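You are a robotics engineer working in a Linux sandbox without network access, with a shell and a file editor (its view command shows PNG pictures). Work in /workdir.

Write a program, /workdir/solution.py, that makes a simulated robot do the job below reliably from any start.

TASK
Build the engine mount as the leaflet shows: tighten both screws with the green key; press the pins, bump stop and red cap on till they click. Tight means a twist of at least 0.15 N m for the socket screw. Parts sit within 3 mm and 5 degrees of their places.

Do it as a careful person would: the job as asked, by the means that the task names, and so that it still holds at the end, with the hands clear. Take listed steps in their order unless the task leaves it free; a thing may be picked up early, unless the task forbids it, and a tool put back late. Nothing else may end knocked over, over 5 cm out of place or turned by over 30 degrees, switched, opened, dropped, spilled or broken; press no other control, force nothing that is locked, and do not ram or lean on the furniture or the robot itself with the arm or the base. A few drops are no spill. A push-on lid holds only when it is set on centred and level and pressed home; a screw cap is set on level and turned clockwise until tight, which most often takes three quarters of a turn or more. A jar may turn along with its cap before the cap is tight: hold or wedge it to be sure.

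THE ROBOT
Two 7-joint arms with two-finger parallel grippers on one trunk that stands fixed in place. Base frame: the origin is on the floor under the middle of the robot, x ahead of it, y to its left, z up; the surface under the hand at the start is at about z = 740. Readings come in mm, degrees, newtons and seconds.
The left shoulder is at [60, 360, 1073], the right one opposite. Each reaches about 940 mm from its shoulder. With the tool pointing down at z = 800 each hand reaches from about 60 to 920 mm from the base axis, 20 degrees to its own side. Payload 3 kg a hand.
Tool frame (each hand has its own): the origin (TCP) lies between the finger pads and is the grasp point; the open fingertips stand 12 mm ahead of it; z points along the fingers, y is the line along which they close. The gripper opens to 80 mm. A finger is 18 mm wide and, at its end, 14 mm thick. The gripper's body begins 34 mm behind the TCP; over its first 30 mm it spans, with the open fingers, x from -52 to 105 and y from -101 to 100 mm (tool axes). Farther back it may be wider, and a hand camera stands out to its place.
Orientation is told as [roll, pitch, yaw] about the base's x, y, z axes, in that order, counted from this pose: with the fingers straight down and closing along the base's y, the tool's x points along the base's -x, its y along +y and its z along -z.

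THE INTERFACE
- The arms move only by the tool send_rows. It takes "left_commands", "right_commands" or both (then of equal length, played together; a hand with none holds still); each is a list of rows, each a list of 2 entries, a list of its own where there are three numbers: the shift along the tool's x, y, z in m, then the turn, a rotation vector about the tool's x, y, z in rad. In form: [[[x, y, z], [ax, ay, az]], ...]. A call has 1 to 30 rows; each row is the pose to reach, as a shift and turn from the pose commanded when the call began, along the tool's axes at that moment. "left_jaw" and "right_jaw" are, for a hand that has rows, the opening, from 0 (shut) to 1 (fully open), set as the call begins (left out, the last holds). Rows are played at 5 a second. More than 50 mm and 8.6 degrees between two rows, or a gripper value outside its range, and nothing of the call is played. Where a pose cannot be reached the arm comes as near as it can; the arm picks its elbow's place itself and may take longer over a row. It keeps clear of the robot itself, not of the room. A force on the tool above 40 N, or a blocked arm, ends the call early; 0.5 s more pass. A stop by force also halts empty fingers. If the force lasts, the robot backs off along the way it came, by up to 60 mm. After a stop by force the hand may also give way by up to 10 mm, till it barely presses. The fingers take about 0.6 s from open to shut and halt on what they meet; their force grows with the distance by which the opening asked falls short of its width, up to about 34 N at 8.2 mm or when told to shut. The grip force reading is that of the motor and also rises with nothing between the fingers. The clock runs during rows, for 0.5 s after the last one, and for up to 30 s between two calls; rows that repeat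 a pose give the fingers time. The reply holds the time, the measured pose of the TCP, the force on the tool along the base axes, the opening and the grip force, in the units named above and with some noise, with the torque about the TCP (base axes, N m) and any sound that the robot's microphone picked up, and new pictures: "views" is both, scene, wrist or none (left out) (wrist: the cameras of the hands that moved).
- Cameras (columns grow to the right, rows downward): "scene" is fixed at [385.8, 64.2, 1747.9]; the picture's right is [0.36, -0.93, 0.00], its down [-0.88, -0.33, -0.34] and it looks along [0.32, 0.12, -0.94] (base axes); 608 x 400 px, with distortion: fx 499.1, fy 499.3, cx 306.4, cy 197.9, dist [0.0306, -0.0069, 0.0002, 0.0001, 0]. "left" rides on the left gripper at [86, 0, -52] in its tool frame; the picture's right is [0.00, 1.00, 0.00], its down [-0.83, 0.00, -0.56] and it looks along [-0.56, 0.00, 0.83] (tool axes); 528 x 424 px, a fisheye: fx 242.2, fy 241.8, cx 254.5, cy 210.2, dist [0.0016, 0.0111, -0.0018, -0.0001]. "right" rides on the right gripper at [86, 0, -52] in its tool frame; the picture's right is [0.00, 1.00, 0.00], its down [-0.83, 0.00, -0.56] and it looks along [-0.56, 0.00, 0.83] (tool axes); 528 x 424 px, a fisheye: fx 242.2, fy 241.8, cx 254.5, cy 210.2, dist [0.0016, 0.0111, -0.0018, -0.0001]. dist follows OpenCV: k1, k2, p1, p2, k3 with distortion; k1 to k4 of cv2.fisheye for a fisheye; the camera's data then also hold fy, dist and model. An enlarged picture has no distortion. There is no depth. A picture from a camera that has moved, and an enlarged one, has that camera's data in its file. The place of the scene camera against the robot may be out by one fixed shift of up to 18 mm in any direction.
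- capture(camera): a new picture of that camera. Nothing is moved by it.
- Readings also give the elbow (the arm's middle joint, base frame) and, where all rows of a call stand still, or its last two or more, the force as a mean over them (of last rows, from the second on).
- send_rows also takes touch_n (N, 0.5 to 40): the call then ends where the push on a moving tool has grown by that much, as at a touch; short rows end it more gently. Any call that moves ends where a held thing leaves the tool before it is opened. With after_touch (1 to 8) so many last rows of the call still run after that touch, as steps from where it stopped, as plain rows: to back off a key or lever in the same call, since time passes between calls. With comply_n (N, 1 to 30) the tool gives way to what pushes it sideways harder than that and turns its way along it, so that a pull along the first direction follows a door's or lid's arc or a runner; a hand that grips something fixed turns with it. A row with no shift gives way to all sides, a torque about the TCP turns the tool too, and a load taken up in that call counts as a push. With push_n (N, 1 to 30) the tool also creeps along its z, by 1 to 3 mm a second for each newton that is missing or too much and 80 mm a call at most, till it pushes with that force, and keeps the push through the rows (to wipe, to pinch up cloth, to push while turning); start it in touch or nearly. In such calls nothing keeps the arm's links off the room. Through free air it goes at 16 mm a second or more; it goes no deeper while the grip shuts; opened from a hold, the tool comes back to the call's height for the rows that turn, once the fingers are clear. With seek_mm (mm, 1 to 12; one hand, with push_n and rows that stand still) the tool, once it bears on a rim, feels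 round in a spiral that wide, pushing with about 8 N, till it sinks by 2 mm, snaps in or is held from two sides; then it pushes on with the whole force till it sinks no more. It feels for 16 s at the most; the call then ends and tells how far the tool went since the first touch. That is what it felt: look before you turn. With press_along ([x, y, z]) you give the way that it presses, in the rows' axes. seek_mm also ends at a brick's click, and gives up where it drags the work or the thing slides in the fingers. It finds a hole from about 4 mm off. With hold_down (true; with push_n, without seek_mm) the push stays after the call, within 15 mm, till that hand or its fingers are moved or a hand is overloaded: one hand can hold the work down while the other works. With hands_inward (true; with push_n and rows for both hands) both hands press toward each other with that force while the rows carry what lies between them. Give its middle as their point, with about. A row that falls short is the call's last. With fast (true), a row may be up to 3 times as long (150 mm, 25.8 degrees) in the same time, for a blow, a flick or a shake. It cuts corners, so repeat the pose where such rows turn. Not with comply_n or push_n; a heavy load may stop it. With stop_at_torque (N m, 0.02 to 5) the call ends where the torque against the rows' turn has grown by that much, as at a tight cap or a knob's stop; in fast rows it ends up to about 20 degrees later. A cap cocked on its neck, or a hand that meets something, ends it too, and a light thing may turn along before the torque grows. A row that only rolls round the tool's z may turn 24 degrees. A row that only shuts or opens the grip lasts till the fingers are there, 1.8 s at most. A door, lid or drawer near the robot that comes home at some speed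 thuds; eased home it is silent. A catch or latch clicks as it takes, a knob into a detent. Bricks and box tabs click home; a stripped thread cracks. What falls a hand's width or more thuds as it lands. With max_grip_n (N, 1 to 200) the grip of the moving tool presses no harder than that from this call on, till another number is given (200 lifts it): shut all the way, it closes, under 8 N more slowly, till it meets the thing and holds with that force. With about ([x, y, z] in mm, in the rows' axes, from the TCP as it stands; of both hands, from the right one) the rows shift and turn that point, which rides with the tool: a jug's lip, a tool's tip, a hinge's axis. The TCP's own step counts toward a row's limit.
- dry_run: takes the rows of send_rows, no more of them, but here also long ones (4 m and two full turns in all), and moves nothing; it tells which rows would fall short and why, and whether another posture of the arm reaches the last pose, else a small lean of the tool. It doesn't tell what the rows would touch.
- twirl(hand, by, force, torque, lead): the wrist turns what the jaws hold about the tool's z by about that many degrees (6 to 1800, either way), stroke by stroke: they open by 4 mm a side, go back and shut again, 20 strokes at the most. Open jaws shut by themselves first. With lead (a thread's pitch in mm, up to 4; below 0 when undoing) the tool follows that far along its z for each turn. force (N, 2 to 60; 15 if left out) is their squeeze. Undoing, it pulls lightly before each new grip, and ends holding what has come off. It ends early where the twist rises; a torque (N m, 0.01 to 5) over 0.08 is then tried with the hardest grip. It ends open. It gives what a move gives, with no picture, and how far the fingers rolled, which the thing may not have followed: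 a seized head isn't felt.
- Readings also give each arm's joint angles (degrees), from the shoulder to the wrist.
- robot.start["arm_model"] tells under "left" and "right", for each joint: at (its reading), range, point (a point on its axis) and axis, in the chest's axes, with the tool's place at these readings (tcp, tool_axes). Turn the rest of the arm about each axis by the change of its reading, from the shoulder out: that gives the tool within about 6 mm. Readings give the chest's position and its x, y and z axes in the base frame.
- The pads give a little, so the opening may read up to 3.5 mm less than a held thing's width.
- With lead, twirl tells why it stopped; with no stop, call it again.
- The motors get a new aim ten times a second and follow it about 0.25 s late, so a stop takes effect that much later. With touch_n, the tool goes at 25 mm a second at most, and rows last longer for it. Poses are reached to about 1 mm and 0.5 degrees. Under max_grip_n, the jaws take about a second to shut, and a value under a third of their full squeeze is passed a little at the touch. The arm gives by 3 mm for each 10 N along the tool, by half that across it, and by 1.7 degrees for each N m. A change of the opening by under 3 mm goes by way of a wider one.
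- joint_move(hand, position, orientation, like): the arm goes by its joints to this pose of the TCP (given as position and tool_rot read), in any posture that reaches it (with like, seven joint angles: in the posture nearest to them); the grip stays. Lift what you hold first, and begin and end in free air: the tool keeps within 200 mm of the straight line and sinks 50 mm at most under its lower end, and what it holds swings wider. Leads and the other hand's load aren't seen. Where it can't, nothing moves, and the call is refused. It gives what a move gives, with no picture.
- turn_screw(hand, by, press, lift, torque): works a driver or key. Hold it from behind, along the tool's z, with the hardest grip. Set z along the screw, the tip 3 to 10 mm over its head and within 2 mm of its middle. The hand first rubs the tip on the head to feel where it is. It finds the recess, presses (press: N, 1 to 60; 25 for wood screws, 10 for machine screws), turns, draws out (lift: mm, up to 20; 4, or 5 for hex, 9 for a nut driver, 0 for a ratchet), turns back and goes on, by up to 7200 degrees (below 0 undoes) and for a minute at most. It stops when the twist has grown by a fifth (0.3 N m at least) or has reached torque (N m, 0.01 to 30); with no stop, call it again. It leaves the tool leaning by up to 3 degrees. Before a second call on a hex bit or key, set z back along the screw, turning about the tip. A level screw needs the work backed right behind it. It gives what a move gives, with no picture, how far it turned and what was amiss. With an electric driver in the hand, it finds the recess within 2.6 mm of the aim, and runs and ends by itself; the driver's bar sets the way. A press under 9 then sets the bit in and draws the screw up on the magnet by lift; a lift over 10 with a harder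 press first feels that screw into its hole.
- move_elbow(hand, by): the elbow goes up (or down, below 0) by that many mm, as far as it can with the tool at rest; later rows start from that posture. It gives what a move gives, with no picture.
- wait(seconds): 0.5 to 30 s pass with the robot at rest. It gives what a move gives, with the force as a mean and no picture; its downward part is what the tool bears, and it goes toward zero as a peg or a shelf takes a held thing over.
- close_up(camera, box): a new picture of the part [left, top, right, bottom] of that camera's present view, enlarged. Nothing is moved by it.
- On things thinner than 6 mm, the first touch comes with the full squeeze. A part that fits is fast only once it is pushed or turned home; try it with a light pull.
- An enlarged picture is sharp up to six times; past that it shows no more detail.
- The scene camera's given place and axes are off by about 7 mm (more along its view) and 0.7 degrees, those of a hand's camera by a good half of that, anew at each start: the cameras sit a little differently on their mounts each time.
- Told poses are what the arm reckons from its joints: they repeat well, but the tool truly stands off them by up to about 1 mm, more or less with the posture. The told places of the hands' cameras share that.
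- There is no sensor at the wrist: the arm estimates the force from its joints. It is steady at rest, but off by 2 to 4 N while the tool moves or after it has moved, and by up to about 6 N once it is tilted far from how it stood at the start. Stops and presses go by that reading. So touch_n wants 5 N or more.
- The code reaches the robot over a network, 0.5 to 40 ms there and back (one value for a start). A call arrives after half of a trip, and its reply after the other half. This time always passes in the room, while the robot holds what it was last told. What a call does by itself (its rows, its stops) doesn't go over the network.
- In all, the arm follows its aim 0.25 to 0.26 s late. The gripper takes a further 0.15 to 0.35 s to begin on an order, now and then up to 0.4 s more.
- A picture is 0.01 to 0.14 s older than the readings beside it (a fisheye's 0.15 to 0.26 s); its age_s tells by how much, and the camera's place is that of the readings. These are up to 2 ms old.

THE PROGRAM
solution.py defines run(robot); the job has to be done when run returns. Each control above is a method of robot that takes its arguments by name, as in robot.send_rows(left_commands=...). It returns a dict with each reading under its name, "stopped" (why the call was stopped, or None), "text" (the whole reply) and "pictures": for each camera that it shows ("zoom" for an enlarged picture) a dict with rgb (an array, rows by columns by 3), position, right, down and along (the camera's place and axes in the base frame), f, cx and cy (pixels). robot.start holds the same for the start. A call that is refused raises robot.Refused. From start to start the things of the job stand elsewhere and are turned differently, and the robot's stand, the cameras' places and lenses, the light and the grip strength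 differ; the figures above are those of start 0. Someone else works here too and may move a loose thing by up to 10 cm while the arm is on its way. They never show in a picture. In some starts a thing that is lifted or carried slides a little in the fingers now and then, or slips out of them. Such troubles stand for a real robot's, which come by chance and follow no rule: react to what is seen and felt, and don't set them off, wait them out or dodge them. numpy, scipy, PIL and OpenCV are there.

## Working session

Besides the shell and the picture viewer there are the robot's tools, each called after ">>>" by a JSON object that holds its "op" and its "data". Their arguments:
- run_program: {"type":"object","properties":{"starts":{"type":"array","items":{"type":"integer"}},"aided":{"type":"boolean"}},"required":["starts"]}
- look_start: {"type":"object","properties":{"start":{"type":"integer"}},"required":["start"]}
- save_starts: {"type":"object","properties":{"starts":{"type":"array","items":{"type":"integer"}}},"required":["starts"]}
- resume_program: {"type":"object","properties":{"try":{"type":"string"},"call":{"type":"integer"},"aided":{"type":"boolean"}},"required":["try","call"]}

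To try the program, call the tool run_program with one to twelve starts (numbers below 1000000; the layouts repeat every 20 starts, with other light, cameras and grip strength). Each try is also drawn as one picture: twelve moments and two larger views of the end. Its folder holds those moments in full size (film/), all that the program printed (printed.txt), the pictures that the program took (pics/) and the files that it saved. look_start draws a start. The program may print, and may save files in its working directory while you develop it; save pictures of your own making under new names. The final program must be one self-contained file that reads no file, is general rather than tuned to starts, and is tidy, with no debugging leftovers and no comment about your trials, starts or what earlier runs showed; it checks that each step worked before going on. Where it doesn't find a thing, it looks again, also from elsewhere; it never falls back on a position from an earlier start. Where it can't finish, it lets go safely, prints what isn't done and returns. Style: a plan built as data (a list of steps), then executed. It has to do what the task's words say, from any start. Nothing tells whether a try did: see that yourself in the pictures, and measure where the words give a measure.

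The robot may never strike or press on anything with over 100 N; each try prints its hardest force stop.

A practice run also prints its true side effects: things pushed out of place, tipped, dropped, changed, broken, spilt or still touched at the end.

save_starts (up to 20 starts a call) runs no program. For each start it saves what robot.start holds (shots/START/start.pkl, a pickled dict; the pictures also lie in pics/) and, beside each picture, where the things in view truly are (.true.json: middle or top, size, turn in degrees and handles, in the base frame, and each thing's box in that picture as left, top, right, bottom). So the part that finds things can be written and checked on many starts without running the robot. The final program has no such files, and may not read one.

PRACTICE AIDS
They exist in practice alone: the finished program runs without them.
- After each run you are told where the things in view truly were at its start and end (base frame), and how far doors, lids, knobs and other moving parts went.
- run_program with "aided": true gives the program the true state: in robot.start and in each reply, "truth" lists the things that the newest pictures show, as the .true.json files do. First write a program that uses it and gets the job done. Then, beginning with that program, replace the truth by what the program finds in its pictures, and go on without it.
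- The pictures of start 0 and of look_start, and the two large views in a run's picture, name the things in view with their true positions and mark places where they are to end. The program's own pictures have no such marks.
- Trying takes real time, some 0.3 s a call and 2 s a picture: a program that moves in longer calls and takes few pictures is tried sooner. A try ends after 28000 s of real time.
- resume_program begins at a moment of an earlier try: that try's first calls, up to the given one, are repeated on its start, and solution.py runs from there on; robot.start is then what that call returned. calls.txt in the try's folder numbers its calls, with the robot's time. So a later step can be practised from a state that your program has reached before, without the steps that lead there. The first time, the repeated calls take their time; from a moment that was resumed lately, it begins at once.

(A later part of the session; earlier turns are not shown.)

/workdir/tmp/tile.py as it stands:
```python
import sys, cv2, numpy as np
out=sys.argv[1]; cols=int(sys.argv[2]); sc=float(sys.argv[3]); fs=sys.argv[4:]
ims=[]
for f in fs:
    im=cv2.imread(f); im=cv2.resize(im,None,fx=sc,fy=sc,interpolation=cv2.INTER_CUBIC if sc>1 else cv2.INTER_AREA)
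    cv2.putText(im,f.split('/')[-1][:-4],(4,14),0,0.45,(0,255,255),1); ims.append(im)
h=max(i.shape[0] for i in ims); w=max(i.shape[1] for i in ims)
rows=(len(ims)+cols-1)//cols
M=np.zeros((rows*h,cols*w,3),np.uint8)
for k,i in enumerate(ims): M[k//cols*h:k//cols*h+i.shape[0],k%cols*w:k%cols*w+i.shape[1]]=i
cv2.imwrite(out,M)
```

```bash
cd /workdir && cat src/10_geometry.py src/20_pictures.py
```

```text
import itertools
from dataclasses import dataclass, field

import cv2
import numpy as np
from scipy import ndimage
from scipy.optimize import least_squares
from scipy.spatial.transform import Rotation

UP = np.array([0.0, 0.0, 1.0])
TABLE = 740.0
SHOULDER = {"left": np.array([60.0, 360.0, 1073.0]), "right": np.array([60.0, -360.0, 1073.0])}


class Trouble(Exception):
    """A step did not work out."""


# ---------------------------------------------------------------- geometry

def unit(v):
    return v / np.linalg.norm(v, axis=-1, keepdims=True)


def dot(a, b):
    return (a * b).sum(-1)


def wrap(angle, period=360.0):
    return (angle + period / 2) % period - period / 2


def bearing(v):
    return np.degrees(np.arctan2(v[..., 1], v[..., 0]))


def spin(degrees):
    """The rotation about the vertical."""
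    return Rotation.from_euler("z", degrees, degrees=True).as_matrix()


def turned(rotvec):
    return Rotation.from_rotvec(rotvec, degrees=True).as_matrix()


def at_height(point, z):
    return np.array([point[0], point[1], z], float)


@dataclass
class Pose:
    position: np.ndarray
    axes: np.ndarray = field(default_factory=lambda: np.eye(3))

    def outward(self, points):
        return self.position + np.asarray(points, float) @ self.axes.T

    def inward(self, points):
        return (np.asarray(points, float) - self.position) @ self.axes

    def carrying(self, inner):
        """A pose given in this frame, in the frame around it."""
        return Pose(self.outward(inner.position), self.axes @ inner.axes)

    def relative(self, outer):
        """A pose given in the frame around this one, in this frame."""
        return Pose(self.inward(outer.position), self.axes.T @ outer.axes)

    def changed(self, change):
        return self.carrying(Pose(change[:3], turned(change[3:])))

    @property
    def yaw(self):
        return float(bearing(self.axes[:, 0]))

    @property
    def tilt(self):
        return float(np.degrees(np.arccos(np.clip(self.axes[2, 2], -1, 1))))


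def tool_axes(heading, lean):
    """Tool axes (columns) with level jaws: the camera lies toward the heading, and the fingers lean that way."""
    heading, lean = np.broadcast_arrays(np.radians(heading), np.radians(lean))
    way = np.stack([np.cos(heading), np.sin(heading), np.zeros_like(heading)], -1)
    cos, sin = np.cos(lean)[..., None], np.sin(lean)[..., None]
    x, z = way * cos + UP * sin, way * sin - UP * cos
    return np.stack([x, np.cross(z, x), z], -1)


def posture(side, tcp, heading, lean):
    """The wrist's distance from the shoulder and the joint angles, with the elbow at its highest."""
    upper, fore, wrist_offset, tool_length = 326.6, 392.8, 88.0, 207.0
    tcp, heading = np.asarray(tcp, float), np.asarray(heading, float)
    if side == "left":
        tcp, heading = tcp * [1, -1, 1], 360 - heading
    axes = tool_axes(heading, lean)
    x, z = axes[..., 0], axes[..., 2]
    flange = tcp - SHOULDER["right"] - tool_length * z
    forearm, out = unit(flange * [1, 1, 0]) + 0.3 * UP, 0.0
    for _ in range(12):
        out = unit(out + 2 * (forearm - dot(forearm, z)[..., None] * z))
        wrist = flange - wrist_offset * out
        span = np.linalg.norm(wrist, axis=-1)
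        radial, rise = unit(wrist * [1, 1, 0]), np.arcsin(wrist[..., 2] / span)
        at_wrist = np.arccos(np.clip((span ** 2 + fore ** 2 - upper ** 2) / (2 * span * fore), -1, 1))
        slope = rise - at_wrist - np.radians(12.1)
        forearm = radial * np.cos(slope)[..., None] + UP * np.sin(slope)[..., None]
    at_shoulder = np.arccos(np.clip((span ** 2 + upper ** 2 - fore ** 2) / (2 * span * upper), -1, 1))
    elbow_axis, wrist_axis = np.cross(UP, radial), np.cross(out, z)
    q1 = bearing(radial)
    q2 = 75.4 - np.degrees(rise + at_shoulder)
    q4 = 90 - np.degrees(slope) - q2
    q5 = np.degrees(np.arctan2(dot(np.cross(elbow_axis, wrist_axis), forearm), dot(elbow_axis, wrist_axis)))
    q6 = np.degrees(np.arctan2(dot(forearm, out), dot(forearm, z)))
    q7 = np.degrees(np.arctan2(dot(np.cross(x, out), z), -dot(out, x)))
    q7 = q1 + 180 - heading + wrap(q7 - (q1 + 180 - heading))
    return span, np.stack([q1, q2, 0 * q1, q4, q5, q6, q7], -1)


def ease(side, tcp, heading, lean):
    """How well the arm takes a pose: below 0 not at all, from 2 on with room to spare."""
    span, q = posture(side, tcp, heading, lean)
    return np.minimum.reduce([(714 - span) / 8, (q[..., 5] - 2) / 10, (q[..., 6] + 205) / 10,
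                              (115 - q[..., 6]) / 10, (130 - np.abs(q[..., 4])) / 20, np.full_like(span, 3.0)])


def route(side, start, goal):
    """The easiest sweep about the shoulder between two (tcp, heading, lean), and its least ease."""
    def polar(tcp, heading, lean):
        offset = tcp - SHOULDER[side]
        return np.array([np.hypot(*offset[:2]), bearing(offset), tcp[2], heading, lean])

    first, last = polar(*start), polar(*goal)
    s = np.linspace(0, 1, 25)
    paces = [s, np.clip(2 * s, 0, 1), np.clip(2 * s - 1, 0, 1), np.clip(3 * s, 0, 1), np.clip(3 * s - 2, 0, 1)]
    choices = list(itertools.product(range(3), range(5), range(5)))
    shares = np.array([[paces[p], paces[p], s, paces[h], paces[l]] for p, h, l in choices]).transpose(0, 2, 1)
    reach, angle, z, heading, lean = np.moveaxis(first + (last - first) * shares, -1, 0)
    angle = np.radians(angle)
    tcp = np.stack([SHOULDER[side][0] + reach * np.cos(angle), SHOULDER[side][1] + reach * np.sin(angle), z], -1)
    eases = ease(side, tcp, heading, lean)
    worth = np.minimum(eases, 2).min(1) + 0.3 * np.minimum(eases, 2).mean(1) - 0.005 * np.sum(choices, 1)
    best = int(np.argmax(worth))
    return np.column_stack([tcp[best], heading[best], lean[best]]), eases[best].min()


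# ---------------------------------------------------------------- pictures

class Picture:
    """A picture with its camera.

    mount corrects the camera's told place (a shift and a turn in its own axes); blocks are boxes that hide things.
    """

    def __init__(self, data, mount=(0, 0, 0, 0, 0, 0), blocks=()):
        self.data, self.blocks, self.gradients = data, list(blocks), {}
        self.rgb = np.asarray(data["rgb"], np.float32)
        told = np.column_stack([data["right"], data["down"], data["along"]])
        self.position = np.asarray(data["position"], float) + told @ mount[:3]
        self.axes = told @ turned(mount[3:])

    def project(self, points):
        data = self.data
        local = (np.asarray(points, float) - self.position) @ self.axes
        if data.get("model") == "fisheye":
            off_axis = np.hypot(local[..., 0], local[..., 1]) + 1e-9
            angle = np.arctan2(off_axis, local[..., 2])
            bent = angle * (1 + sum(k * angle ** (2 * i + 2) for i, k in enumerate(data["dist"])))
            flat = local[..., :2] * (bent / off_axis)[..., None]
        else:
            flat = local[..., :2] / np.maximum(local[..., 2:], 1e-3)
        return flat * [data["f"], data.get("fy", data["f"])] + [data["cx"], data["cy"]]

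    def covers(self, pixels, border=2):
        rows, columns = self.rgb.shape[:2]
        return np.all((pixels >= border) & (pixels <= [columns - 1 - border, rows - 1 - border]), axis=-1)

    def sees(self, points):
        seen = self.covers(self.project(points), 4)
        for pose, low, high in self.blocks:
            eye = pose.inward(self.position)
            way = pose.inward(points) - eye + 1e-9
            first, second = (low - eye) / way, (high - eye) / way
            enters, leaves = np.minimum(first, second).max(-1), np.maximum(first, second).min(-1)
            seen &= ~((enters < leaves) & (enters < 1) & (leaves > 0))
        return seen

    def sample(self, pixels, image=None):
        """The image's values at these pixels (rows by columns by 2)."""
        image = self.rgb if image is None else image
        return cv2.remap(image, pixels.astype(np.float32), None, cv2.INTER_LINEAR, borderMode=cv2.BORDER_REPLICATE)

    def top_view(self, low, high, z, step):
        """The picture laid onto a level plane (rows along x, columns along y), and where it covers that."""
        x, y = np.meshgrid(np.arange(low[0], high[0], step), np.arange(low[1], high[1], step), indexing="ij")
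        pixels = self.project(np.stack([x, y, np.full_like(x, z)], -1))
        return self.sample(pixels), self.covers(pixels)

    def contrast(self, pixels, normals, signs, blur):
        """The step across each edge point, in grey levels; a sign tells on which side it must be brighter."""
        blur = round(max(blur, 0.8) * 4) / 4
        if blur not in self.gradients:
            soft = cv2.GaussianBlur(self.rgb, (0, 0), blur)
            self.gradients[blur] = [cv2.Sobel(soft, -1, *order) * blur * 2.5 / 8 for order in ((1, 0), (0, 1))]
        by_column, by_row = (self.sample(pixels, image) for image in self.gradients[blur])
        across = by_column * normals[..., :1] + by_row * normals[..., 1:]
        along = by_row * normals[..., :1] - by_column * normals[..., 1:]
        step = np.where(signs == 0, np.sqrt((across ** 2).mean(-1)), signs * across.mean(-1))
        return np.maximum(step - 0.5 * np.sqrt((along ** 2).mean(-1)), 0)


# ---------------------------------------------------------------- fitting edge models to pictures
# A shape is a function of the eye's place that gives its visible edge points: rows of (point, tangent, sign).
# Outlines run anticlockwise as seen; sign +1 means brighter outside, -1 brighter inside, 0 either.

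def circle(centre, radius, sign=0, toward=None, spread=90):
    """A level circle, or the arc of it that lies toward a point."""
    middle, spread = (0, 180) if toward is None else (bearing(toward - np.asarray(centre, float)), spread)
    count = max(6, int((24 + 3 * radius) * spread / 180))
    angle = np.radians(middle + spread * (2 * np.arange(count) + 1 - count) / count)
    cos, sin, zero = np.cos(angle), np.sin(angle), np.zeros(count)
    return np.column_stack([centre + radius * np.stack([cos, sin, zero], 1), -sin, cos, zero, zero + sign])


def line(start, end, sign=0, pitch=2.0):
    start, end = np.asarray(start, float), np.asarray(end, float)
    count = max(3, int(np.linalg.norm(end - start) / pitch))
    points = start + (end - start) * ((np.arange(count) + 0.5) / count)[:, None]
    return np.column_stack([points, np.tile([*unit(end - start), sign], (count, 1))])


def rectangle(low, high, z, sign=0, pitch=2.0):
    corners = [(low[0], low[1], z), (high[0], low[1], z), (high[0], high[1], z), (low[0], high[1], z)]
    return np.vstack([line(a, b, sign, pitch) for a, b in zip(corners, corners[1:] + corners[:1])])


def outline(profile, eye, sign=0, pitch=1.0):
    """The silhouette of a convex turned body, given by the (radius, height) corners of its profile."""
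    angle = np.linspace(0, 2 * np.pi, 72, endpoint=False)
    points = np.vstack([np.column_stack([r * np.cos(angle), r * np.sin(angle), 0 * angle + z]) for r, z in profile])
    toward = unit(eye - points.mean(0))
    right = unit(np.cross(UP, toward) + [1e-6, 0, 0])
    flat = (points - eye) @ np.column_stack([right, np.cross(toward, right)]) / ((eye - points) @ toward)[:, None]
    hull = points[cv2.convexHull(flat.astype(np.float32), returnPoints=False).ravel()]
    hull = np.vstack([hull, hull[:1]])
    steps = np.diff(hull, axis=0)
    run = np.concatenate([[0], np.cumsum(np.linalg.norm(steps - np.outer(steps @ toward, toward), axis=1))])
    ticks = np.arange(pitch / 2, run[-1], pitch)
    return np.column_stack([*(np.interp(ticks, run, column) for column in hull.T),
                            unit(steps[np.searchsorted(run, ticks) - 1]), 0 * ticks + sign])


def behind_cylinder(edges, eye, radius, low, high, centre=(0, 0)):
    """Which edge points an upright cylinder hides."""
    shares = np.linspace(0.003, 0.45, 60)[:, None, None]
    on_the_way = edges[:, :3] + (eye - edges[:, :3]) * shares
    inside = np.linalg.norm(on_the_way[..., :2] - centre, axis=-1) < radius
    return (inside & (on_the_way[..., 2] > low) & (on_the_way[..., 2] < high)).any(0)


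def edge_pixels(picture, pose, edges):
    pixels = picture.project(pose.outward(edges[:, :3]))
    tangents = unit(picture.project(pose.outward(edges[:, :3] + 0.01 * edges[:, 3:6])) - pixels)
    return pixels, tangents[:, ::-1] * [-1, 1]


def visible_edges(shape, picture, pose):
    edges = shape(pose.inward(picture.position))
    return edges[picture.sees(pose.outward(edges[:, :3]))]


def pixel_size(picture, point):
    """Millimetres to a pixel at this point."""
    return 1 / np.linalg.norm(picture.project(point + picture.axes[:, 0]) - picture.project(point))


def search(shape, picture, pose, shifts, turns=(0,), step=1.0):
    """The best of the poses shifted by these vectors and turned by these angles about the shape's z."""
    blur = 0.6 * step / pixel_size(picture, pose.position)
    best = (0.0, pose)
    for turn in turns:
        trial = Pose(pose.position, pose.axes @ spin(turn))
        edges = visible_edges(shape, picture, trial)
        if len(edges) < 8:
            continue
        normals = edge_pixels(picture, trial, edges)[1]
        pixels = picture.project(trial.outward(edges[:, :3]) + shifts[:, None])
        contrast = picture.contrast(pixels, normals, edges[:, 6], blur)
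        scores = (contrast / (contrast + 12)).mean(1)
        if scores.max() > best[0]:
            best = (scores.max(), Pose(trial.position + shifts[scores.argmax()], trial.axes))
    return best[1]


def grid(ranges, step, axes=np.eye(3)):
    """Shifts within these ranges along these axes."""
    ticks = [np.arange(-int(reach / step), int(reach / step) + 1) * step for reach in ranges]
    return np.stack(np.meshgrid(*ticks), -1).reshape(-1, 3) @ axes.T


def nearest_edges(picture, pose, edges, reach):
    """Where each edge point shows in the picture, its normal there, and how clear it is (0 to 1)."""
    pixels, normals = edge_pixels(picture, pose, edges)
    offsets = np.arange(-np.ceil(reach) - 1, np.ceil(reach) + 1.1, 0.5)
    contrast = picture.contrast(pixels[:, None] + normals[:, None] * offsets[:, None], normals[:, None],
                                edges[:, 6:], 1.0)
    before, here, after = contrast[:, :-2], contrast[:, 1:-1], contrast[:, 2:]
    worth = np.where((here > before) & (here >= after), here / (here + 25), 0) / (1 + (offsets[1:-1] / reach) ** 2)
    row, peak = np.arange(len(edges)), worth.argmax(1)
    before, here, after = before[row, peak], here[row, peak], after[row, peak]
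    offset = offsets[1:-1][peak] + 0.25 * (after - before) / np.maximum(2 * here - before - after, 1e-3)
    clarity = np.where(worth[row, peak] > 0, here ** 2 / (here ** 2 + 8 ** 2), 0)
    return pixels + normals * offset[:, None], normals, clarity


def refine(shape, pictures, pose, doubt, reach=1.0, prior=None):
    """Draws a pose onto the edges near it.

    doubt is how far it may lie from the prior (mm along, degrees about the prior's axes). Gives the pose and the
    share of its edge points that the pictures confirm.
    """
    prior, doubt = prior or pose, np.maximum(doubt, 1e-3)
    change = np.concatenate([prior.inward(pose.position),
                             Rotation.from_matrix(prior.axes.T @ pose.axes).as_rotvec(degrees=True)])
    confirmed = 0.0
    for share in (1, 1, 0.6, 0.4, 0.3, 0.3):
        pose = prior.changed(change)
        normal, pull, hits = np.diag(doubt ** -2.0), -change * doubt ** -2.0, []
        for picture in pictures:
            edges = visible_edges(shape, picture, pose)
            if len(edges) < 8:
                continue
            window = max(share * reach / pixel_size(picture, pose.position), 1.5)
            found, normals, clarity = nearest_edges(picture, pose, edges, window)
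            pixels = picture.project(pose.outward(edges[:, :3]))
            slopes = np.column_stack([
                dot(picture.project(prior.changed(change + nudge).outward(edges[:, :3])) - pixels, normals) / 0.01
                for nudge in 0.01 * np.eye(6)])
            gaps = dot(found - pixels, normals)
            weights = clarity / (1 + (2 * gaps / window) ** 2) ** 2
            normal += slopes.T @ (slopes * weights[:, None])
            pull += slopes.T @ (gaps * weights)
            hits.append(clarity * (np.abs(gaps) < 0.7 * window))
        if not hits:
            return pose, 0.0
        change, confirmed = change + np.linalg.solve(normal, pull), np.concatenate(hits).mean()
    return prior.changed(change), confirmed
```

```bash
cd /workdir && cat src/30_shapes.py src/40_hand.py dev/devtools.py dev/view.py
```

```text
# ---------------------------------------------------------------- what the things look like
# Each thing has its origin in the middle of the face that it rests on; x runs across a long thing, y along it.

POSTS = np.array([[0, 45, 0], [0, -45, 0]], float)
BOLTS = np.array([[x, y, 13.3] for x in (-43, 43) for y in (-106, 106)], float)
DECK = 13.0
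PIN_HOLES = np.array([[-53, 48, DECK], [-53, -48, DECK]], float)
STOP_HOLE = np.array([-53, 16, DECK], float)
STUD = np.array([-53, -18, DECK], float)
KEY_LENGTH = 87.0


def bolt_shape(eye):
    return circle((0, 0, 0), 2.2, 1)


def fixture_shape(eye):
    return np.vstack([circle(bolt, 2.2, 1) for bolt in BOLTS])


def post_shape(eye):
    """The top of a post."""
    return np.vstack([circle((0, 0, 0), 6.0), circle((0, 0, 0), 4.25)])


def ring_shape(eye):
    return np.vstack([outline([(19, 0), (20, 1), (20, 9), (19, 10)], eye, 1), circle((0, 0, 10), 8.3)])


def bush_shape(eye):
    rim = outline([(13.1, 0), (14, 0.9), (14, 31.1), (13.1, 32)], eye, pitch=1.5)
    return np.vstack([circle((0, 0, 32), 12.7, 1), circle((0, 0, 32), 9.2, -1), rim[rim[:, 2] < 30]])


def arm_shape(eye):
    deck = [line((-71, -60, DECK), (-22, -60, DECK)), line((-22, 60, DECK), (-71, 60, DECK)),
            line((-71, 60, DECK), (-71, -60, DECK))]
    deck = np.vstack(deck + [circle(hole, 5.1) for hole in (*PIN_HOLES, STOP_HOLE)])
    for post in POSTS:
        deck = deck[~behind_cylinder(deck, eye, 22.5, 0, 32, post[:2])]
    return np.vstack([deck] + [circle(post + 32 * UP, radius) for post in POSTS for radius in (16, 21)])


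def plate_shape(eye):
    return np.vstack([rectangle((-19, -66), (19, 66), 5)] + [circle(post + 5 * UP, 5.0) for post in POSTS])


def stem(eye, radius, length, body_radius, sign=0):
    """The shank under a head, as far as the head lets it be seen."""
    edges = outline([(radius - 0.8, -length), (radius, 0.8 - length), (radius, 0)], eye, sign, 0.5)
    return edges[(edges[:, 2] < -0.5) & ~behind_cylinder(edges, eye, body_radius + 0.4, -0.3, 8)]


def screw_shape(eye):
    return np.vstack([outline([(6.5, 0), (6.5, 7.5), (6, 8)], eye, 1, 0.5), circle((0, 0, 8), 3.7, 1)])


def pin_shape(eye):
    return np.vstack([outline([(6.5, 0), (6.5, 12), (3, 19)], eye, 0, 0.7), circle((0, 0, 19), 3.0)])


def stop_shape(eye):
    return outline([(13, 0), (13, 10), (11, 15), (8, 19), (4, 21)], eye)


def cap_shape(eye):
    return outline([(7.5, 0), (7.5, 19), (5.5, 21)], eye, 0, 0.7)


# ---------------------------------------------------------------- the hands

class Hand:
    """One arm with its gripper and camera."""

    def __init__(self, robot, side):
        self.robot, self.side, self.reply = robot, side, robot.start
        self.aim, self.aim_axes = self.tcp, self.axes
        self.heading = 180 + wrap(bearing(self.axes[:, 0]) - 180)
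        self.lean = np.degrees(np.arcsin(self.axes[2, 0]))
        self.mount, self.finger_offset = np.zeros(6), np.zeros(3)
        first = Picture(robot.start["pictures"][side])
        self.lens = first.data
        self.camera_place = (first.position - self.tcp) @ self.axes
        self.camera_axes = self.axes.T @ first.axes

    def reading(self, name):
        return np.array(self.reply[f"{self.side}_{name}"], float)

    @property
    def tcp(self):
        return self.reading("position")

    @property
    def axes(self):
        return Rotation.from_euler("xyz", self.reading("tool_rot"), degrees=True).as_matrix() @ np.diag([-1.0, 1, -1])

    @property
    def width(self):
        return float(self.reading("width"))

    @property
    def force(self):
        return self.reading("contact_force")

    def play(self, poses, opening=None, **options):
        """Sends (tcp, axes) as rows; tells whether something stopped them."""
        for first in range(0, len(poses), 30):
            batch = poses[first:first + 30]
            rows = [[((tcp - self.aim) @ self.aim_axes / 1000).tolist(),
                     Rotation.from_matrix(self.aim_axes.T @ axes).as_rotvec().tolist()] for tcp, axes in batch]
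            call = {f"{self.side}_commands": rows, **options}
            if opening is not None:
                call[f"{self.side}_jaw"] = float(np.clip(opening / 80, 0, 1))
            self.reply = self.robot.send_rows(**call)
            self.aim, self.aim_axes = batch[-1]
            if self.reply["stopped"]:
                give = self.axes @ ((self.force @ self.axes) * [0.15, 0.15, 0.3])
                self.aim, self.aim_axes = self.tcp - give, self.axes
                return True
        return False

    def follow(self, path, step=40.0, turn=7.0, rest=1, **options):
        """Goes along a path of (x, y, z, heading, lean) at so many mm and degrees a row."""
        path = np.vstack([[*self.aim, self.heading, self.lean], path])
        gaps = np.diff(path, axis=0)
        rows = np.maximum(np.linalg.norm(gaps[:, :3], axis=1) / step, np.linalg.norm(gaps[:, 3:], axis=1) / turn)
        clock = np.concatenate([[0], np.cumsum(rows + 1e-6)])
        ticks = np.linspace(0, clock[-1], int(np.ceil(clock[-1])) + 1)[1:]
        points = np.column_stack([np.interp(ticks, clock, column) for column in path.T])
        poses = [(point[:3], tool_axes(*point[3:])) for point in points]
        stopped = self.play(poses + poses[-1:] * rest, **options)
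        self.heading, self.lean = path[-1, 3:]
        if stopped:
            self.heading += wrap(bearing(self.aim_axes[:, 0]) - self.heading)
            self.lean = np.degrees(np.arcsin(self.aim_axes[2, 0]))
        return stopped

    def move(self, tcp, heading=None, lean=None, **options):
        heading = self.heading if heading is None else heading
        lean = self.lean if lean is None else lean
        return self.follow([[*tcp, heading, lean]], **options)

    def grip(self, opening, rows=4, **options):
        self.play([(self.aim, self.aim_axes)] * rows, opening=opening, **options)

    def look(self, points):
        """An enlarged picture of the hand's camera that holds these points."""
        lens = dict(self.lens, position=self.tcp + self.axes @ self.camera_place)
        lens["right"], lens["down"], lens["along"] = (self.axes @ self.camera_axes).T
        pixels = Picture(lens, self.mount).project(points).reshape(-1, 2)
        size = np.array(self.lens["rgb"].shape[1::-1])
        middle = (pixels.min(0) + pixels.max(0)) / 2
        half = np.maximum(np.ptp(pixels, axis=0) / 2, 30)
        low, high = np.clip(middle - half, 0, size - 30), np.clip(middle + half, 30, size)
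        reply = self.robot.close_up(camera=self.side, box=[int(v) for v in (*low, *high)])
        return Picture(reply["pictures"]["zoom"], self.mount, self.blocks())

    def blocks(self):
        """The fingers and the palm as boxes, a little enlarged."""
        tool, half = Pose(self.tcp + self.axes @ self.finger_offset, self.axes), self.width / 2
        boxes = [((-10, half - 1.2, -7), (10, half + 15, 12.5)), ((-11.5, half + 7, -34), (11.5, half + 26, -5)),
                 ((-20, 0, -100), (20, 103, -32))]
        return [(tool, *np.sort(np.array(box) * [1, way, 1], axis=0)) for box in boxes for way in (1, -1)]


import pickle, time
np.set_printoptions(precision=2, suppress=True, linewidth=200)
def rep(h, tag=''):
    L=h.reply
    extra={k:v for k,v in L.items() if k not in('text','pictures','time_s','truth','chest position','chest axes') and not k.startswith(('left_','right_')) and v and 'allow' not in k}
    print(f"{tag} {h.side[0]} t={L['time_s']} p={h.tcp} e={np.round(h.tcp-h.aim,1)} r={np.round(Rotation.from_matrix(h.axes@h.aim_axes.T).as_rotvec(degrees=True),1)} F={h.force} M={h.reading('moment')} w={h.width} g={h.reading('finger_force')} q={np.round(h.reading('joint angles')).astype(int)}",extra or '')
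def go(h,p,c,t,**kw):
    path,e=route(h.side,(h.aim,h.heading,h.lean),(np.array(p,float),c,t))
    if e<0.3: print('ROUTE ease',e)
    return h.follow(path,**kw)
def things(r):
    t=r['truth']
    return t['things'] if isinstance(t,dict) else t
def cube(p,r): return np.array(p)+np.array(list(itertools.product([-1,1],repeat=3)))*r
def snap(pic,name,shape=None,pose=None,gain=1.3):
    im=np.clip(pic.rgb[:,:,::-1]*gain,0,255).astype(np.uint8).copy()
    if shape is not None:
        e=visible_edges(shape,pic,pose)
        for u,v in pic.project(pose.outward(e[:,:3])): cv2.circle(im,(int(u*16),int(v*16)),12,(0,0,255),-1,cv2.LINE_AA,4)
    cv2.imwrite(name+'.png',im)
def settle(h,p):
    for i in range(3):
        if np.linalg.norm(h.tcp-p)<0.25: break
        h.aim=h.tcp; h.move(p); print('   settle',h.tcp-p)
def low(t): return 8.8*abs(np.sin(np.radians(t)))+12*np.cos(np.radians(t))
import sys; sys.path.insert(0,'/workdir/dev')
from core import *
import pickle, json, glob
np.set_printoptions(precision=2,suppress=True,linewidth=200)
def load(f,mount=np.zeros(6)):
    d=json.load(open(f[:-4]+'.json')); d['rgb']=cv2.imread(f)[:,:,::-1]; return Picture(d,mount)
def top(pic,c,half,z,step,grid=10,gain=1):
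    c=np.array(c,float)[:2]; half=np.array(half)*np.ones(2)
    im,ok=pic.top_view(c-half,c+half,z,step); im=np.clip(im*ok[...,None]*gain,0,255).astype(np.uint8)[:,:,::-1].copy()
    if grid:
        for a in np.arange(-(half[0]//grid)*grid,half[0],grid):
            for b in np.arange(-(half[1]//grid)*grid,half[1],grid):
                cv2.circle(im,(int(round((b+half[1])/step)),int(round((a+half[0])/step))),1 if (a or b) else 3,(0,0,255),-1)
    return im
def sheet(ims,cols,out='/workdir/tmp/a.png',sc=1):
    ims=[cv2.resize(i,None,fx=sc,fy=sc,interpolation=cv2.INTER_AREA if sc<1 else cv2.INTER_CUBIC) if sc!=1 else i for i in ims]
    h=max(i.shape[0] for i in ims); w=max(i.shape[1] for i in ims); rows=(len(ims)+cols-1)//cols
    M=np.zeros((rows*h,cols*w,3),np.uint8)
    for k,i in enumerate(ims): M[k//cols*h:k//cols*h+i.shape[0],k%cols*w:k%cols*w+i.shape[1]]=i
    cv2.imwrite(out,M)
def bgr(pic,gain=1): return np.clip(pic.rgb[:,:,::-1]*gain,0,255).astype(np.uint8).copy()
def draw(pic,shape,pose,im=None,col=(0,0,255),sc=1,gain=1):
    if im is None: im=cv2.resize(bgr(pic,gain),None,fx=sc,fy=sc,interpolation=cv2.INTER_CUBIC)
    e=visible_edges(shape,pic,pose)
    for u,v in pic.project(pose.outward(e[:,:3])): cv2.circle(im,(int(round(((u+.5)*sc-.5)*16)),int(round(((v+.5)*sc-.5)*16))),12,col,-1,cv2.LINE_AA,4)
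    return im
def pfit(make,x0,pics,reach=1.0,show=None):
    """fit free parameters of an edge model make(x,eye) in world coordinates"""
    x=np.array(x0,float); I=Pose(np.zeros(3))
    for sh in (1,1,.6,.4,.3,.3):
        M=[]
        for p in pics:
            e=make(x,p.position); n=len(e); ok=p.sees(e[:,:3])
            w=max(sh*reach/pixel_size(p,e[0,:3]),1.5)
            f,nr,cl=nearest_edges(p,I,e,w); M.append((p,f,nr,cl*ok/w,x.copy()))
        def res(y):
            return np.concatenate([dot(f-p.project(make(y,p.position)[:,:3]),nr)*cl*2 for p,f,nr,cl,_ in M]+[(y-x0)*.02])
        r=least_squares(res,x,loss='cauchy',f_scale=.5); x=r.x
    return x
def circ(c,r,sign=0,n=60):
    a=np.arange(n)*2*np.pi/n; z=0*a
    return np.column_stack([c[0]+r*np.cos(a),c[1]+r*np.sin(a),c[2]+z,-np.sin(a),np.cos(a),z,z+sign])
def seg(a,b,sign=0,n=30):
    a,b=np.array(a,float),np.array(b,float); s=np.linspace(.05,.95,n)[:,None]
    return np.column_stack([a+(b-a)*s,np.tile([*unit(b-a),sign],(n,1))])
```

```bash
cd /workdir && cat dev/e1.py dev/e2.py dev/ba.py; ls runs runs/008_start1
```

```text
def run(robot):
    t0=time.time()
    T=things(robot.start)
    foot=np.array([t['centre'] for t in T if 'bump' in t['name']][0])+[56,181,0]; foot[2]=752
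    H={s:Hand(robot,s) for s in ('left','right')}
    out={'foot':foot,'truth':T,'survey':[],'calib':[],'fingers':[]}
    box=foot+np.array([[a*52,b*112,z] for a in(-1,1) for b in (-1,1) for z in (0,20)])
    for s,sg in (('left',1),('right',-1)):
        h=H[s]; o=H['left' if s=='right' else 'right']
        go(o,[450,-sg*420,1050],180,0)
        for dy in (300,60):
            y=foot[1]+sg*dy
            go(h,[700,y,1010],180,0,rest=2); rep(h)
            out['survey'].append((s,robot.capture(camera=s)['pictures'][s]))
            out['survey'].append((s,h.look([[x,y+b,745] for x in (560,900) for b in (-170,170)]).data))
        off=foot-SHOULDER[s]; D=np.hypot(*off[:2]); az=bearing(off)
        p=at_height(SHOULDER[s]+off*min(D-70,720)/D,930)
        for dc,t in ((0,-15),(-70,0),(0,15),(80,0),(150,12)):
            go(h,p,az+180-sg*dc,t,rest=2); rep(h)
            out['calib'].append((s,h.look(box).data))
        go(h,[600,sg*300,1000],180,0,opening=0,rest=3)
        out['fingers'].append((s,h.tcp,h.axes,h.look(cube(h.tcp,14)).data))
        h.grip(80)
    pickle.dump(out,open('data.pkl','wb'))
    print('real',time.time()-t0)
def run(robot):
    h=Hand(robot,'right'); o=Hand(robot,'left'); h.mount=np.array([-5.75,0.14,-3.53,-0.11,-0.22,0.08]); h.finger_offset=np.array([0,.9,0])
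    go(o,[450,420,1050],180,0)
    # table touch
    for t in (0,30):
        go(h,[640,-480,800],270,t,opening=30); h.move([640,-480,762]); rep(h,'pre')
        h.move([640,-480,745],step=1,touch_n=6); rep(h,f'touch{t}')
        h.grip(30,3); rep(h,'hold')
        h.move([640,-480,762]); rep(h,'up')
    h.move([640,-480,860])
    def pick(name,shape,p,c,t,w,gap,zh):
        p=np.array(p,float)
        go(h,at_height(p,860),c,t,opening=w+14); h.move(at_height(p,800),rest=2)
        pic=h.look(cube(p+[0,0,zh],w/2+8)); q=search(shape,pic,Pose(p,spin(c)),grid([4,4,0],.7),step=1)
        q,ok=refine(shape,[pic],q,[2,2,2,0,0,0]); print(name,'at',q.position,ok); snap(pic,name+'_a',shape,q)
        g=q.position+[0,0,gap+low(t)]-tool_axes(c,t)@h.finger_offset-spin(c)[:,0]*2*np.sin(np.radians(t))
        h.move(g+[0,0,5]); h.move(g,step=3); rep(h,'down'); settle(h,g)
        h.grip(0,6); rep(h,'shut'); held=Pose(h.tcp,h.axes).relative(q)
        h.move(at_height(g,860),rest=2); rep(h,'lift')
        return inhand(name,shape,held,w,zh)
    def inhand(name,shape,held,w,zh):
        tool=Pose(h.tcp,h.axes); q0=tool.carrying(held)
        pic=h.look(cube(q0.outward([0,0,zh]),w/2+6)); q=search(shape,pic,q0,grid([3,1.5,3],.7,q0.axes),step=1)
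        q,ok=refine(shape,[pic],q,[2,2,2,2,5,0],prior=q0); snap(pic,name+'_b',shape,q)
        print(name,'in hand moved',q0.inward(q.position),Rotation.from_matrix(q0.axes.T@q.axes).as_rotvec(degrees=True),ok)
        return tool.relative(q)
    def place(name,held,top,seat,c,t,w):
        go(h,[top[0],top[1],880],c,t)
        def tcp_for(p): return np.array(p)-h.axes@held.position
        h.move(tcp_for(top+[0,0,4])); settle(h,tcp_for(top+[0,0,4]))
        h.move(tcp_for(at_height(top,seat)),step=3,touch_n=7); rep(h,name+' placed')
        print('  part at',Pose(h.tcp,h.axes).outward(held.position))
        h.grip(w+8); h.move(at_height(h.aim,880))
    posts=[]
    for y in (45,-45):
        p=np.array([818,-160+y,812.]); go(h,p+[-10,0,40],310,25,rest=2,opening=60)
        pic=h.look(cube(p,12)); q=search(post_shape,pic,Pose(p),grid([3,3,2],.5),step=.7); q,ok=refine(post_shape,[pic],q,[2,2,1,0,0,0],.6)
        print('post',q.position,ok); snap(pic,f'post{y}',post_shape,q); posts.append(q.position); h.move(at_height(h.aim,880))
    place('ring',pick('ring',ring_shape,[658,0,740],290,25,40,2,5),posts[0],765,310,25,40)
    place('ring2',pick('ring2',ring_shape,[587,9,740],250,25,40,2,5),posts[1],765,310,25,40)
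    place('bush',pick('bush',bush_shape,[746,-99,740],360,15,28,14,16),posts[0],769,360,15,28)
from view import *
B=np.array([[a*43,b*106,754.] for a in(-1,1) for b in(-1,1)])
def bolts(eye): return np.vstack([circle(b,2.2,1) for b in B-[0,0,754]])
ims=[]
def one(eye): return circle([0,0,0],2.2,1)
for run in ('007_start0','007_start1','007_start14'):
  d=pickle.load(open(f'/workdir/runs/{run}/data.pkl','rb'))
  for side in ('left','right'):
    obs=[]
    for s,data in d['calib']+d['survey'][1::2]:
        if s!=side: continue
        p=Picture(data); pose=search(bolts,p,Pose(at_height(d['foot'],754)),grid([16,16,9],1.5),[-1,0,1],1.5)
        if run=='007_start1': ims.append(draw(p,bolts,pose))
        for k,b in enumerate(B):
            q=Pose(pose.outward(b-[0,0,754])); q=search(one,p,q,grid([4,4,0],.5),step=.7)
            q,ok=refine(one,[p],q,[2,2,0,0,0,0],0.8)
            if ok>.7: obs.append((data,k,p.project(q.position)))
    def res(x):
        P=np.column_stack([x[6:14].reshape(4,2),np.full(4,x[14])])
        return np.concatenate([Picture(dict(da,rgb=np.zeros((1,1,3))),x[:6]).project(P[k])-uv for da,k,uv in obs])
    x0=np.r_[np.zeros(6),(B[:,:2]+d['foot'][:2]).ravel(),754]
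    r=least_squares(res,x0,loss='soft_l1',f_scale=1)
    P=r.x[6:14].reshape(4,2)-d['foot'][:2]
    print(run,side,len(obs),'rms',r.fun.std().round(2),'mount',r.x[:6],'c',P.mean(0),'half',np.abs(P-P.mean(0)).mean(0),'z',r.x[14].round(2))
    d.setdefault('mount',{})[side]=r.x[:6]
  pickle.dump(d,open(f'/workdir/runs/{run}/data.pkl','wb'))
sheet(ims,5,sc=0.7)
runs:
002_start1
003_start4
004_start0
005_start1
006_start1
007_start0
007_start1
007_start14
008_start1

runs/008_start1:
bush_a.png
bush_b.png
calls.txt
film
film.png
pics
post-45.png
post45.png
printed.txt
ring2_a.png
ring2_b.png
ring_a.png
ring_b.png
solution.py
```

```bash
cd /workdir && cat runs/008_start1/printed.txt; cat runs/008_start1/calls.txt | head -70; cd runs/008_start1 && python3 ../../tmp/tile.py /workdir/tmp/a.png 4 0.7 ring_a.png ring_b.png ring2_a.png ring2_b.png bush_a.png bush_b.png post45.png post-45.png; cat /workdir/dev/kin.py
```

```text
pre r t=6.6 p=[ 640.2 -480.3  761.4] e=[ 0.2 -0.3 -0.6] r=[0.2 0.1 0. ] F=[ 2.   0.7 -0.4] M=[-0.09  0.22 -0.05] w=30.0 g=0.1 q=[ -14   37    2  116   -2   27 -100] 
touch0 r t=10.2 p=[ 640.2 -480.4  751.7] e=[ 0.2  0.1 -0.1] r=[0. 0. 0.] F=[ 1.5  0.4 -0.5] M=[ 0.06  0.26 -0.02] w=30.0 g=0.0 q=[ -14   39    2  115   -2   26 -100] {'stopped': "stopped in row 16 (right hand): the force on the tool changed by as much as was asked; the commanded pose now lies on the row's line, as far along as the tool got", 'stopped in row 16 (right hand)': "the force on the tool changed by as much as was asked; the commanded pose now lies on the row's line, as far along as the tool got"}
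hold r t=11.4 p=[ 640.3 -480.4  751.7] e=[ 0.3  0.1 -0.1] r=[0. 0. 0.] F=[ 1.6  0.4 -0.3] M=[ 0.05  0.27 -0.01] w=30.0 g=0.1 q=[ -14   39    2  115   -2   26 -100] 
up r t=12.3 p=[ 640.2 -480.   761.7] e=[ 0.2  0.  -0.3] r=[0. 0. 0.] F=[ 0.7  1.2 -0.1] M=[-0.16  0.19 -0.1 ] w=30.0 g=0.1 q=[ -14   37    2  116   -2   27 -100] 
pre r t=14.9 p=[ 639.6 -479.4  761.5] e=[-0.4  0.6 -0.5] r=[-0.2 -0.2 -0.3] F=[ 1.2  0.3 -2.3] M=[-0.26  0.08 -0.07] w=30.0 g=0.1 q=[ 18  42 -26 116 -30  28 -64] 
touch30 r t=17.8 p=[ 639.7 -479.3  754.9] e=[ 0.2 -0.1 -0.6] r=[0. 0. 0.] F=[ 1.5  0.1 -2.2] M=[-0.17  0.15 -0.09] w=30.0 g=0.0 q=[ 18  43 -26 115 -30  27 -64] {'stopped': "stopped in row 12 (right hand): the force on the tool changed by as much as was asked; the commanded pose now lies on the row's line, as far along as the tool got", 'stopped in row 12 (right hand)': "the force on the tool changed by as much as was asked; the commanded pose now lies on the row's line, as far along as the tool got"}
hold r t=18.9 p=[ 639.7 -479.3  754.9] e=[ 0.2 -0.1 -0.6] r=[ 0.  -0.  -0.1] F=[ 1.2  0.4 -2.2] M=[-0.22  0.09 -0.08] w=30.0 g=0.0 q=[ 18  43 -26 115 -30  27 -64] 
up r t=19.8 p=[ 639.8 -480.8  761.3] e=[-0.2 -0.8 -0.7] r=[-0.  -0.2  0. ] F=[ 1.5  0.9 -2.5] M=[-0.24  0.09 -0.19] w=30.0 g=0.0 q=[ 18  42 -26 116 -30  28 -64] 
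post [ 818.36 -115.68  812.39] 0.8309141103672789
post [ 817.91 -204.63  811.44] 0.8018598184968201
ring at [655.78  -1.33 739.99] 0.006527332155235752
down r t=33.4 p=[654.8  -0.8 756.2] e=[-1.5 -0.6 -0.4] r=[-0.1 -0.1  0.3] F=[ 0.1  1.5 -1.6] M=[-0.33  0.02 -0.02] w=54.1 g=0.1 q=[ 41  56  -6  81 -24  54 -58] 
   settle [ 0.27 -0.38  0.12]
   settle [ 0.17  0.82 -0.28]
   settle [ 0.17 -0.38 -0.28]
shut r t=38.6 p=[656.5  -0.6 756.3] e=[ 0.2 -0.4 -0.3] r=[-0.1 -0.1  0.4] F=[ 0.5  0.8 -2.3] M=[-0.25  0.19 -0.04] w=0.0 g=27.8 q=[ 41  56  -6  80 -23  54 -58] 
lift r t=40.2 p=[656.2  -0.8 859.7] e=[-0.1 -0.6 -0.3] r=[-0.1 -0.1  0.3] F=[ 2.1  0.3 -1.9] M=[-0.25  0.2  -0.14] w=0.0 g=27.5 q=[ 42  45  -7  84 -22  60 -61] 
ring in hand moved [ 0.36  0.25 -0.22] [-0.1   0.13 -0.  ] 0.02602711576196736
ring placed r t=45.1 p=[ 819.  -114.2  826.3] e=[ 0.1  0.1 -0.4] r=[0. 0. 0.] F=[ 0.2  1.3 -1.5] M=[-0.29  0.17 -0.02] w=0.0 g=28.1 q=[ 25  62  -5  61 -24  52 -93] {'stopped': "stopped in row 5 (right hand): the force on the tool changed by as much as was asked; the commanded pose now lies on the row's line, as far along as the tool got", 'stopped in row 5 (right hand)': "the force on the tool changed by as much as was asked; the commanded pose now lies on the row's line, as far along as the tool got"}
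  part at [ 818.88 -115.25  809.77]
ring2 at [587.27   9.12 738.09] 0.8381122192511842
down r t=54.3 p=[588.    9.5 754.2] e=[-0.4 -0.1 -0.5] r=[ 0.  -0.3  0.3] F=[1.9 0.5 1.3] M=[-0.08  0.28  0.  ] w=53.6 g=0.0 q=[ 43  55  -6  80  -8  66 -27] 
   settle [-0.4  -0.11 -0.38]
   settle [ 0.6  -0.11 -0.48]
   settle [-0.5  -0.21  0.82]
shut r t=59.1 p=[588.4   9.7 755.1] e=[-0.   0.1  0.4] r=[-0.  -0.4 -0. ] F=[ 1.7  1.  -1.2] M=[-0.17  0.31 -0.09] w=38.8 g=36.0 q=[ 43  55  -6  80  -8  67 -26] 
lift r t=60.7 p=[588.    9.7 860.5] e=[-0.4  0.1  0.5] r=[ 0.1 -0.1  0. ] F=[ 0.3  0.8 -1.4] M=[-0.19  0.12  0.13] w=38.8 g=35.7 q=[ 43  44  -6  83  -9  75 -28] 
ring2 in hand moved [0.25 0.61 0.76] [ 0.31 -2.33  0.  ] 0.8273145331369851
   settle [ 0.03 -0.59 -0.49]
   settle [0.23 0.51 0.61]
   settle [ 0.23 -0.59 -0.79]
ring2 placed r t=68.8 p=[ 817.  -204.2  824.8] e=[ 0.1  0.  -0.7] r=[0. 0. 0.] F=[ 0.3  1.  -2.6] M=[-0.3   0.03 -0.07] w=38.8 g=36.0 q=[ 19  54  -6  76 -27  43 -95] {'stopped': "stopped in row 5 (right hand): the force on the tool changed by as much as was asked; the commanded pose now lies on the row's line, as far along as the tool got", 'stopped in row 5 (right hand)': "the force on the tool changed by as much as was asked; the commanded pose now lies on the row's line, as far along as the tool got"}
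  part at [ 817.5  -205.32  808.55]
bush at [746.44 -98.3  739.17] 0.7485341615513614
down r t=77.4 p=[746.6 -97.5 766.4] e=[ 0.7 -0.1 -0.6] r=[-0.1 -0.2 -0. ] F=[ 1.2 -1.1 -2.4] M=[0.08 0.13 0.02] w=41.8 g=0.1 q=[  11   54   11   89  -31   27 -137] 
   settle [-0.22 -0.2   0.36]
   settle [0.78 0.5  0.16]
   settle [-0.32  0.3   0.06]
shut r t=82.3 p=[745.6 -97.3 766.3] e=[-0.3  0.1 -0.7] r=[-0.  -0.2  0. ] F=[ 2.  -0.7 -1.5] M=[0.06 0.16 0.03] w=27.7 g=36.1 q=[  11   53   11   89  -31   27 -137] 
lift r t=83.8 p=[745.3 -97.1 859.4] e=[-0.6  0.3 -0.6] r=[-0.1 -0.1 -0. ] F=[ 0.6 -0.8 -2.3] M=[0.07 0.09 0.05] w=27.7 g=36.1 q=[   9   43   14   93  -27   33 -141] 
bush in hand moved [-0.28  2.13 -0.26] [-0.32  0.01  0.  ] 0.747300095889581
   settle [ 0.35 -0.04  0.62]
   settle [ 0.35 -0.04  0.52]
   settle [-0.45 -0.04 -0.88]
bush placed r t=92.7 p=[ 817.7 -116.3  795.6] e=[-0.2  0.5 -0.8] r=[-0.1 -0.2 -0. ] F=[ 0.7  1.  -2.4] M=[-0.06  0.18 -0.12] w=27.7 g=36.0 q=[   9   61   14   70  -26   38 -147] 
  part at [ 818.26 -115.22  768.21]
1 2.4 s send_rows
2 5.7 s send_rows
3 6.6 s send_rows
4 10.2 s send_rows
5 11.4 s send_rows
6 12.3 s send_rows
7 14.0 s send_rows
8 14.9 s send_rows
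9 17.8 s send_rows
10 18.9 s send_rows
11 19.8 s send_rows
12 21.1 s send_rows
13 24.3 s send_rows
14 24.3 s close_up
15 25.3 s send_rows
16 26.8 s send_rows
17 26.8 s close_up
18 27.8 s send_rows
19 29.9 s send_rows
20 31.3 s send_rows
21 31.3 s close_up
22 32.3 s send_rows
23 33.4 s send_rows
24 34.3 s send_rows
25 35.2 s send_rows
26 36.1 s send_rows
27 38.6 s send_rows
28 40.2 s send_rows
29 40.2 s close_up
30 42.3 s send_rows
31 43.5 s send_rows
32 45.1 s send_rows
33 47.0 s send_rows
34 48.1 s send_rows
35 50.6 s send_rows
36 51.9 s send_rows
37 52.0 s close_up
38 53.1 s send_rows
39 54.3 s send_rows
40 55.2 s send_rows
41 56.1 s send_rows
42 57.0 s send_rows
43 59.1 s send_rows
44 60.7 s send_rows
45 60.7 s close_up
46 63.4 s send_rows
47 64.5 s send_rows
48 65.5 s send_rows
49 66.4 s send_rows
50 67.3 s send_rows
51 68.8 s send_rows
52 70.6 s send_rows
53 71.7 s send_rows
54 74.0 s send_rows
55 75.3 s send_rows
56 75.3 s close_up
57 76.3 s send_rows
58 77.4 s send_rows
59 78.4 s send_rows
60 79.3 s send_rows
61 80.2 s send_rows
62 82.3 s send_rows
63 83.8 s send_rows
64 83.8 s close_up
65 85.1 s send_rows
66 86.0 s send_rows
67 86.9 s send_rows
68 87.8 s send_rows
69 88.7 s send_rows
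70 92.7 s send_rows
import numpy as np
Z=np.array([0,0,1.])
def unit(v): return v/np.linalg.norm(v,axis=-1,keepdims=True)
def dot(a,b): return (a*b).sum(-1)
def axes(c,t):
    c,t=np.broadcast_arrays(np.radians(c),np.radians(t))
    u=np.stack([np.cos(c),np.sin(c),0*c],-1); ct,st=np.cos(t)[...,None],np.sin(t)[...,None]
    x=u*ct+Z*st; z=u*st-Z*ct
    return np.stack([x,np.cross(z,x),z],-1)
def posture(hand,p,c,t):
    p=np.asarray(p,float); c=np.asarray(c,float)
    if hand=='left': p=p*[1,-1,1]; c=360-c
    R=axes(c,t); x,z=R[...,0],R[...,2]
    P=p-[60,-360,1073]-207*z
    f=unit(P*[1,1,0])+0.3*Z; x6=unit(f-dot(f,z)[...,None]*z)
    for i in range(12):
        W=P-88*x6; r=np.linalg.norm(W,axis=-1); u=unit(W*[1,1,0])
        el=np.arcsin(W[...,2]/r)-np.arccos(np.clip((r*r+392.8**2-326.6**2)/(2*r*392.8),-1,1))-np.radians(12.1)
        f=u*np.cos(el)[...,None]+Z*np.sin(el)[...,None]
        x6=unit(x6+2*(f-dot(f,z)[...,None]*z))
    q6=np.degrees(np.arctan2(dot(f,x6),dot(f,z)))
    e=np.cross(Z,u); y6=np.cross(x6,z)
    q5=np.degrees(np.arctan2(dot(np.cross(e,y6),f),dot(e,y6)))
    q7=np.degrees(np.arctan2(dot(np.cross(-x6,x),z),dot(-x6,x)))
    g=np.degrees(np.arctan2(u[...,1],u[...,0]))+180-c
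    q7=g+(q7-g+180)%360-180
    return r,q5,q6,q7
if __name__=='__main__':
    np.set_printoptions(precision=0,suppress=True,linewidth=200)
    for a in [('right',[600,-130,900],375,30),('left',[520,170,1000],90,-50),('right',[560,-200,950],270,0),('right',[745,-480,810],270,0),('right',[700,-370,860],360,30)]:
        print(a,np.array(posture(*a)))
    def show(hand,p,ts):
        az=np.degrees(np.arctan2(p[1]+360,p[0]-60)); print('p',p,'D',round(np.hypot(p[1]+360,p[0]-60)),'az',round(az))
        cs=np.arange(60,420,10)
        for t in ts:
            r,q5,q6,q7=posture(hand,p,cs,t)
            print(f'{t:4d}',''.join('R' if a>710 else 'S' if b<15 else '7' if not -200<d<110 else '5' if abs(e)>110 else '.' for a,b,d,e in zip(r,q6,q7,q5)))
    print('     '+''.join(f'{c:<6d}' for c in range(60,420,60)))
    for p in ([868,-14,910],[868,-106,910],[908,-280,835],[818,86,910],[818,-6,910],[858,-180,835],[818,-114,910],[818,-206,910],[858,-380,835]): show('right',p,[-45,-40,-35,-30,-20,-10,0])
    for p in ([868,-14,790],[818,-6,790],[818,-206,790],[714,-385,770],[600,-100,760],[906,-114,775]): show('right',p,[0,10,20,30,40])
```

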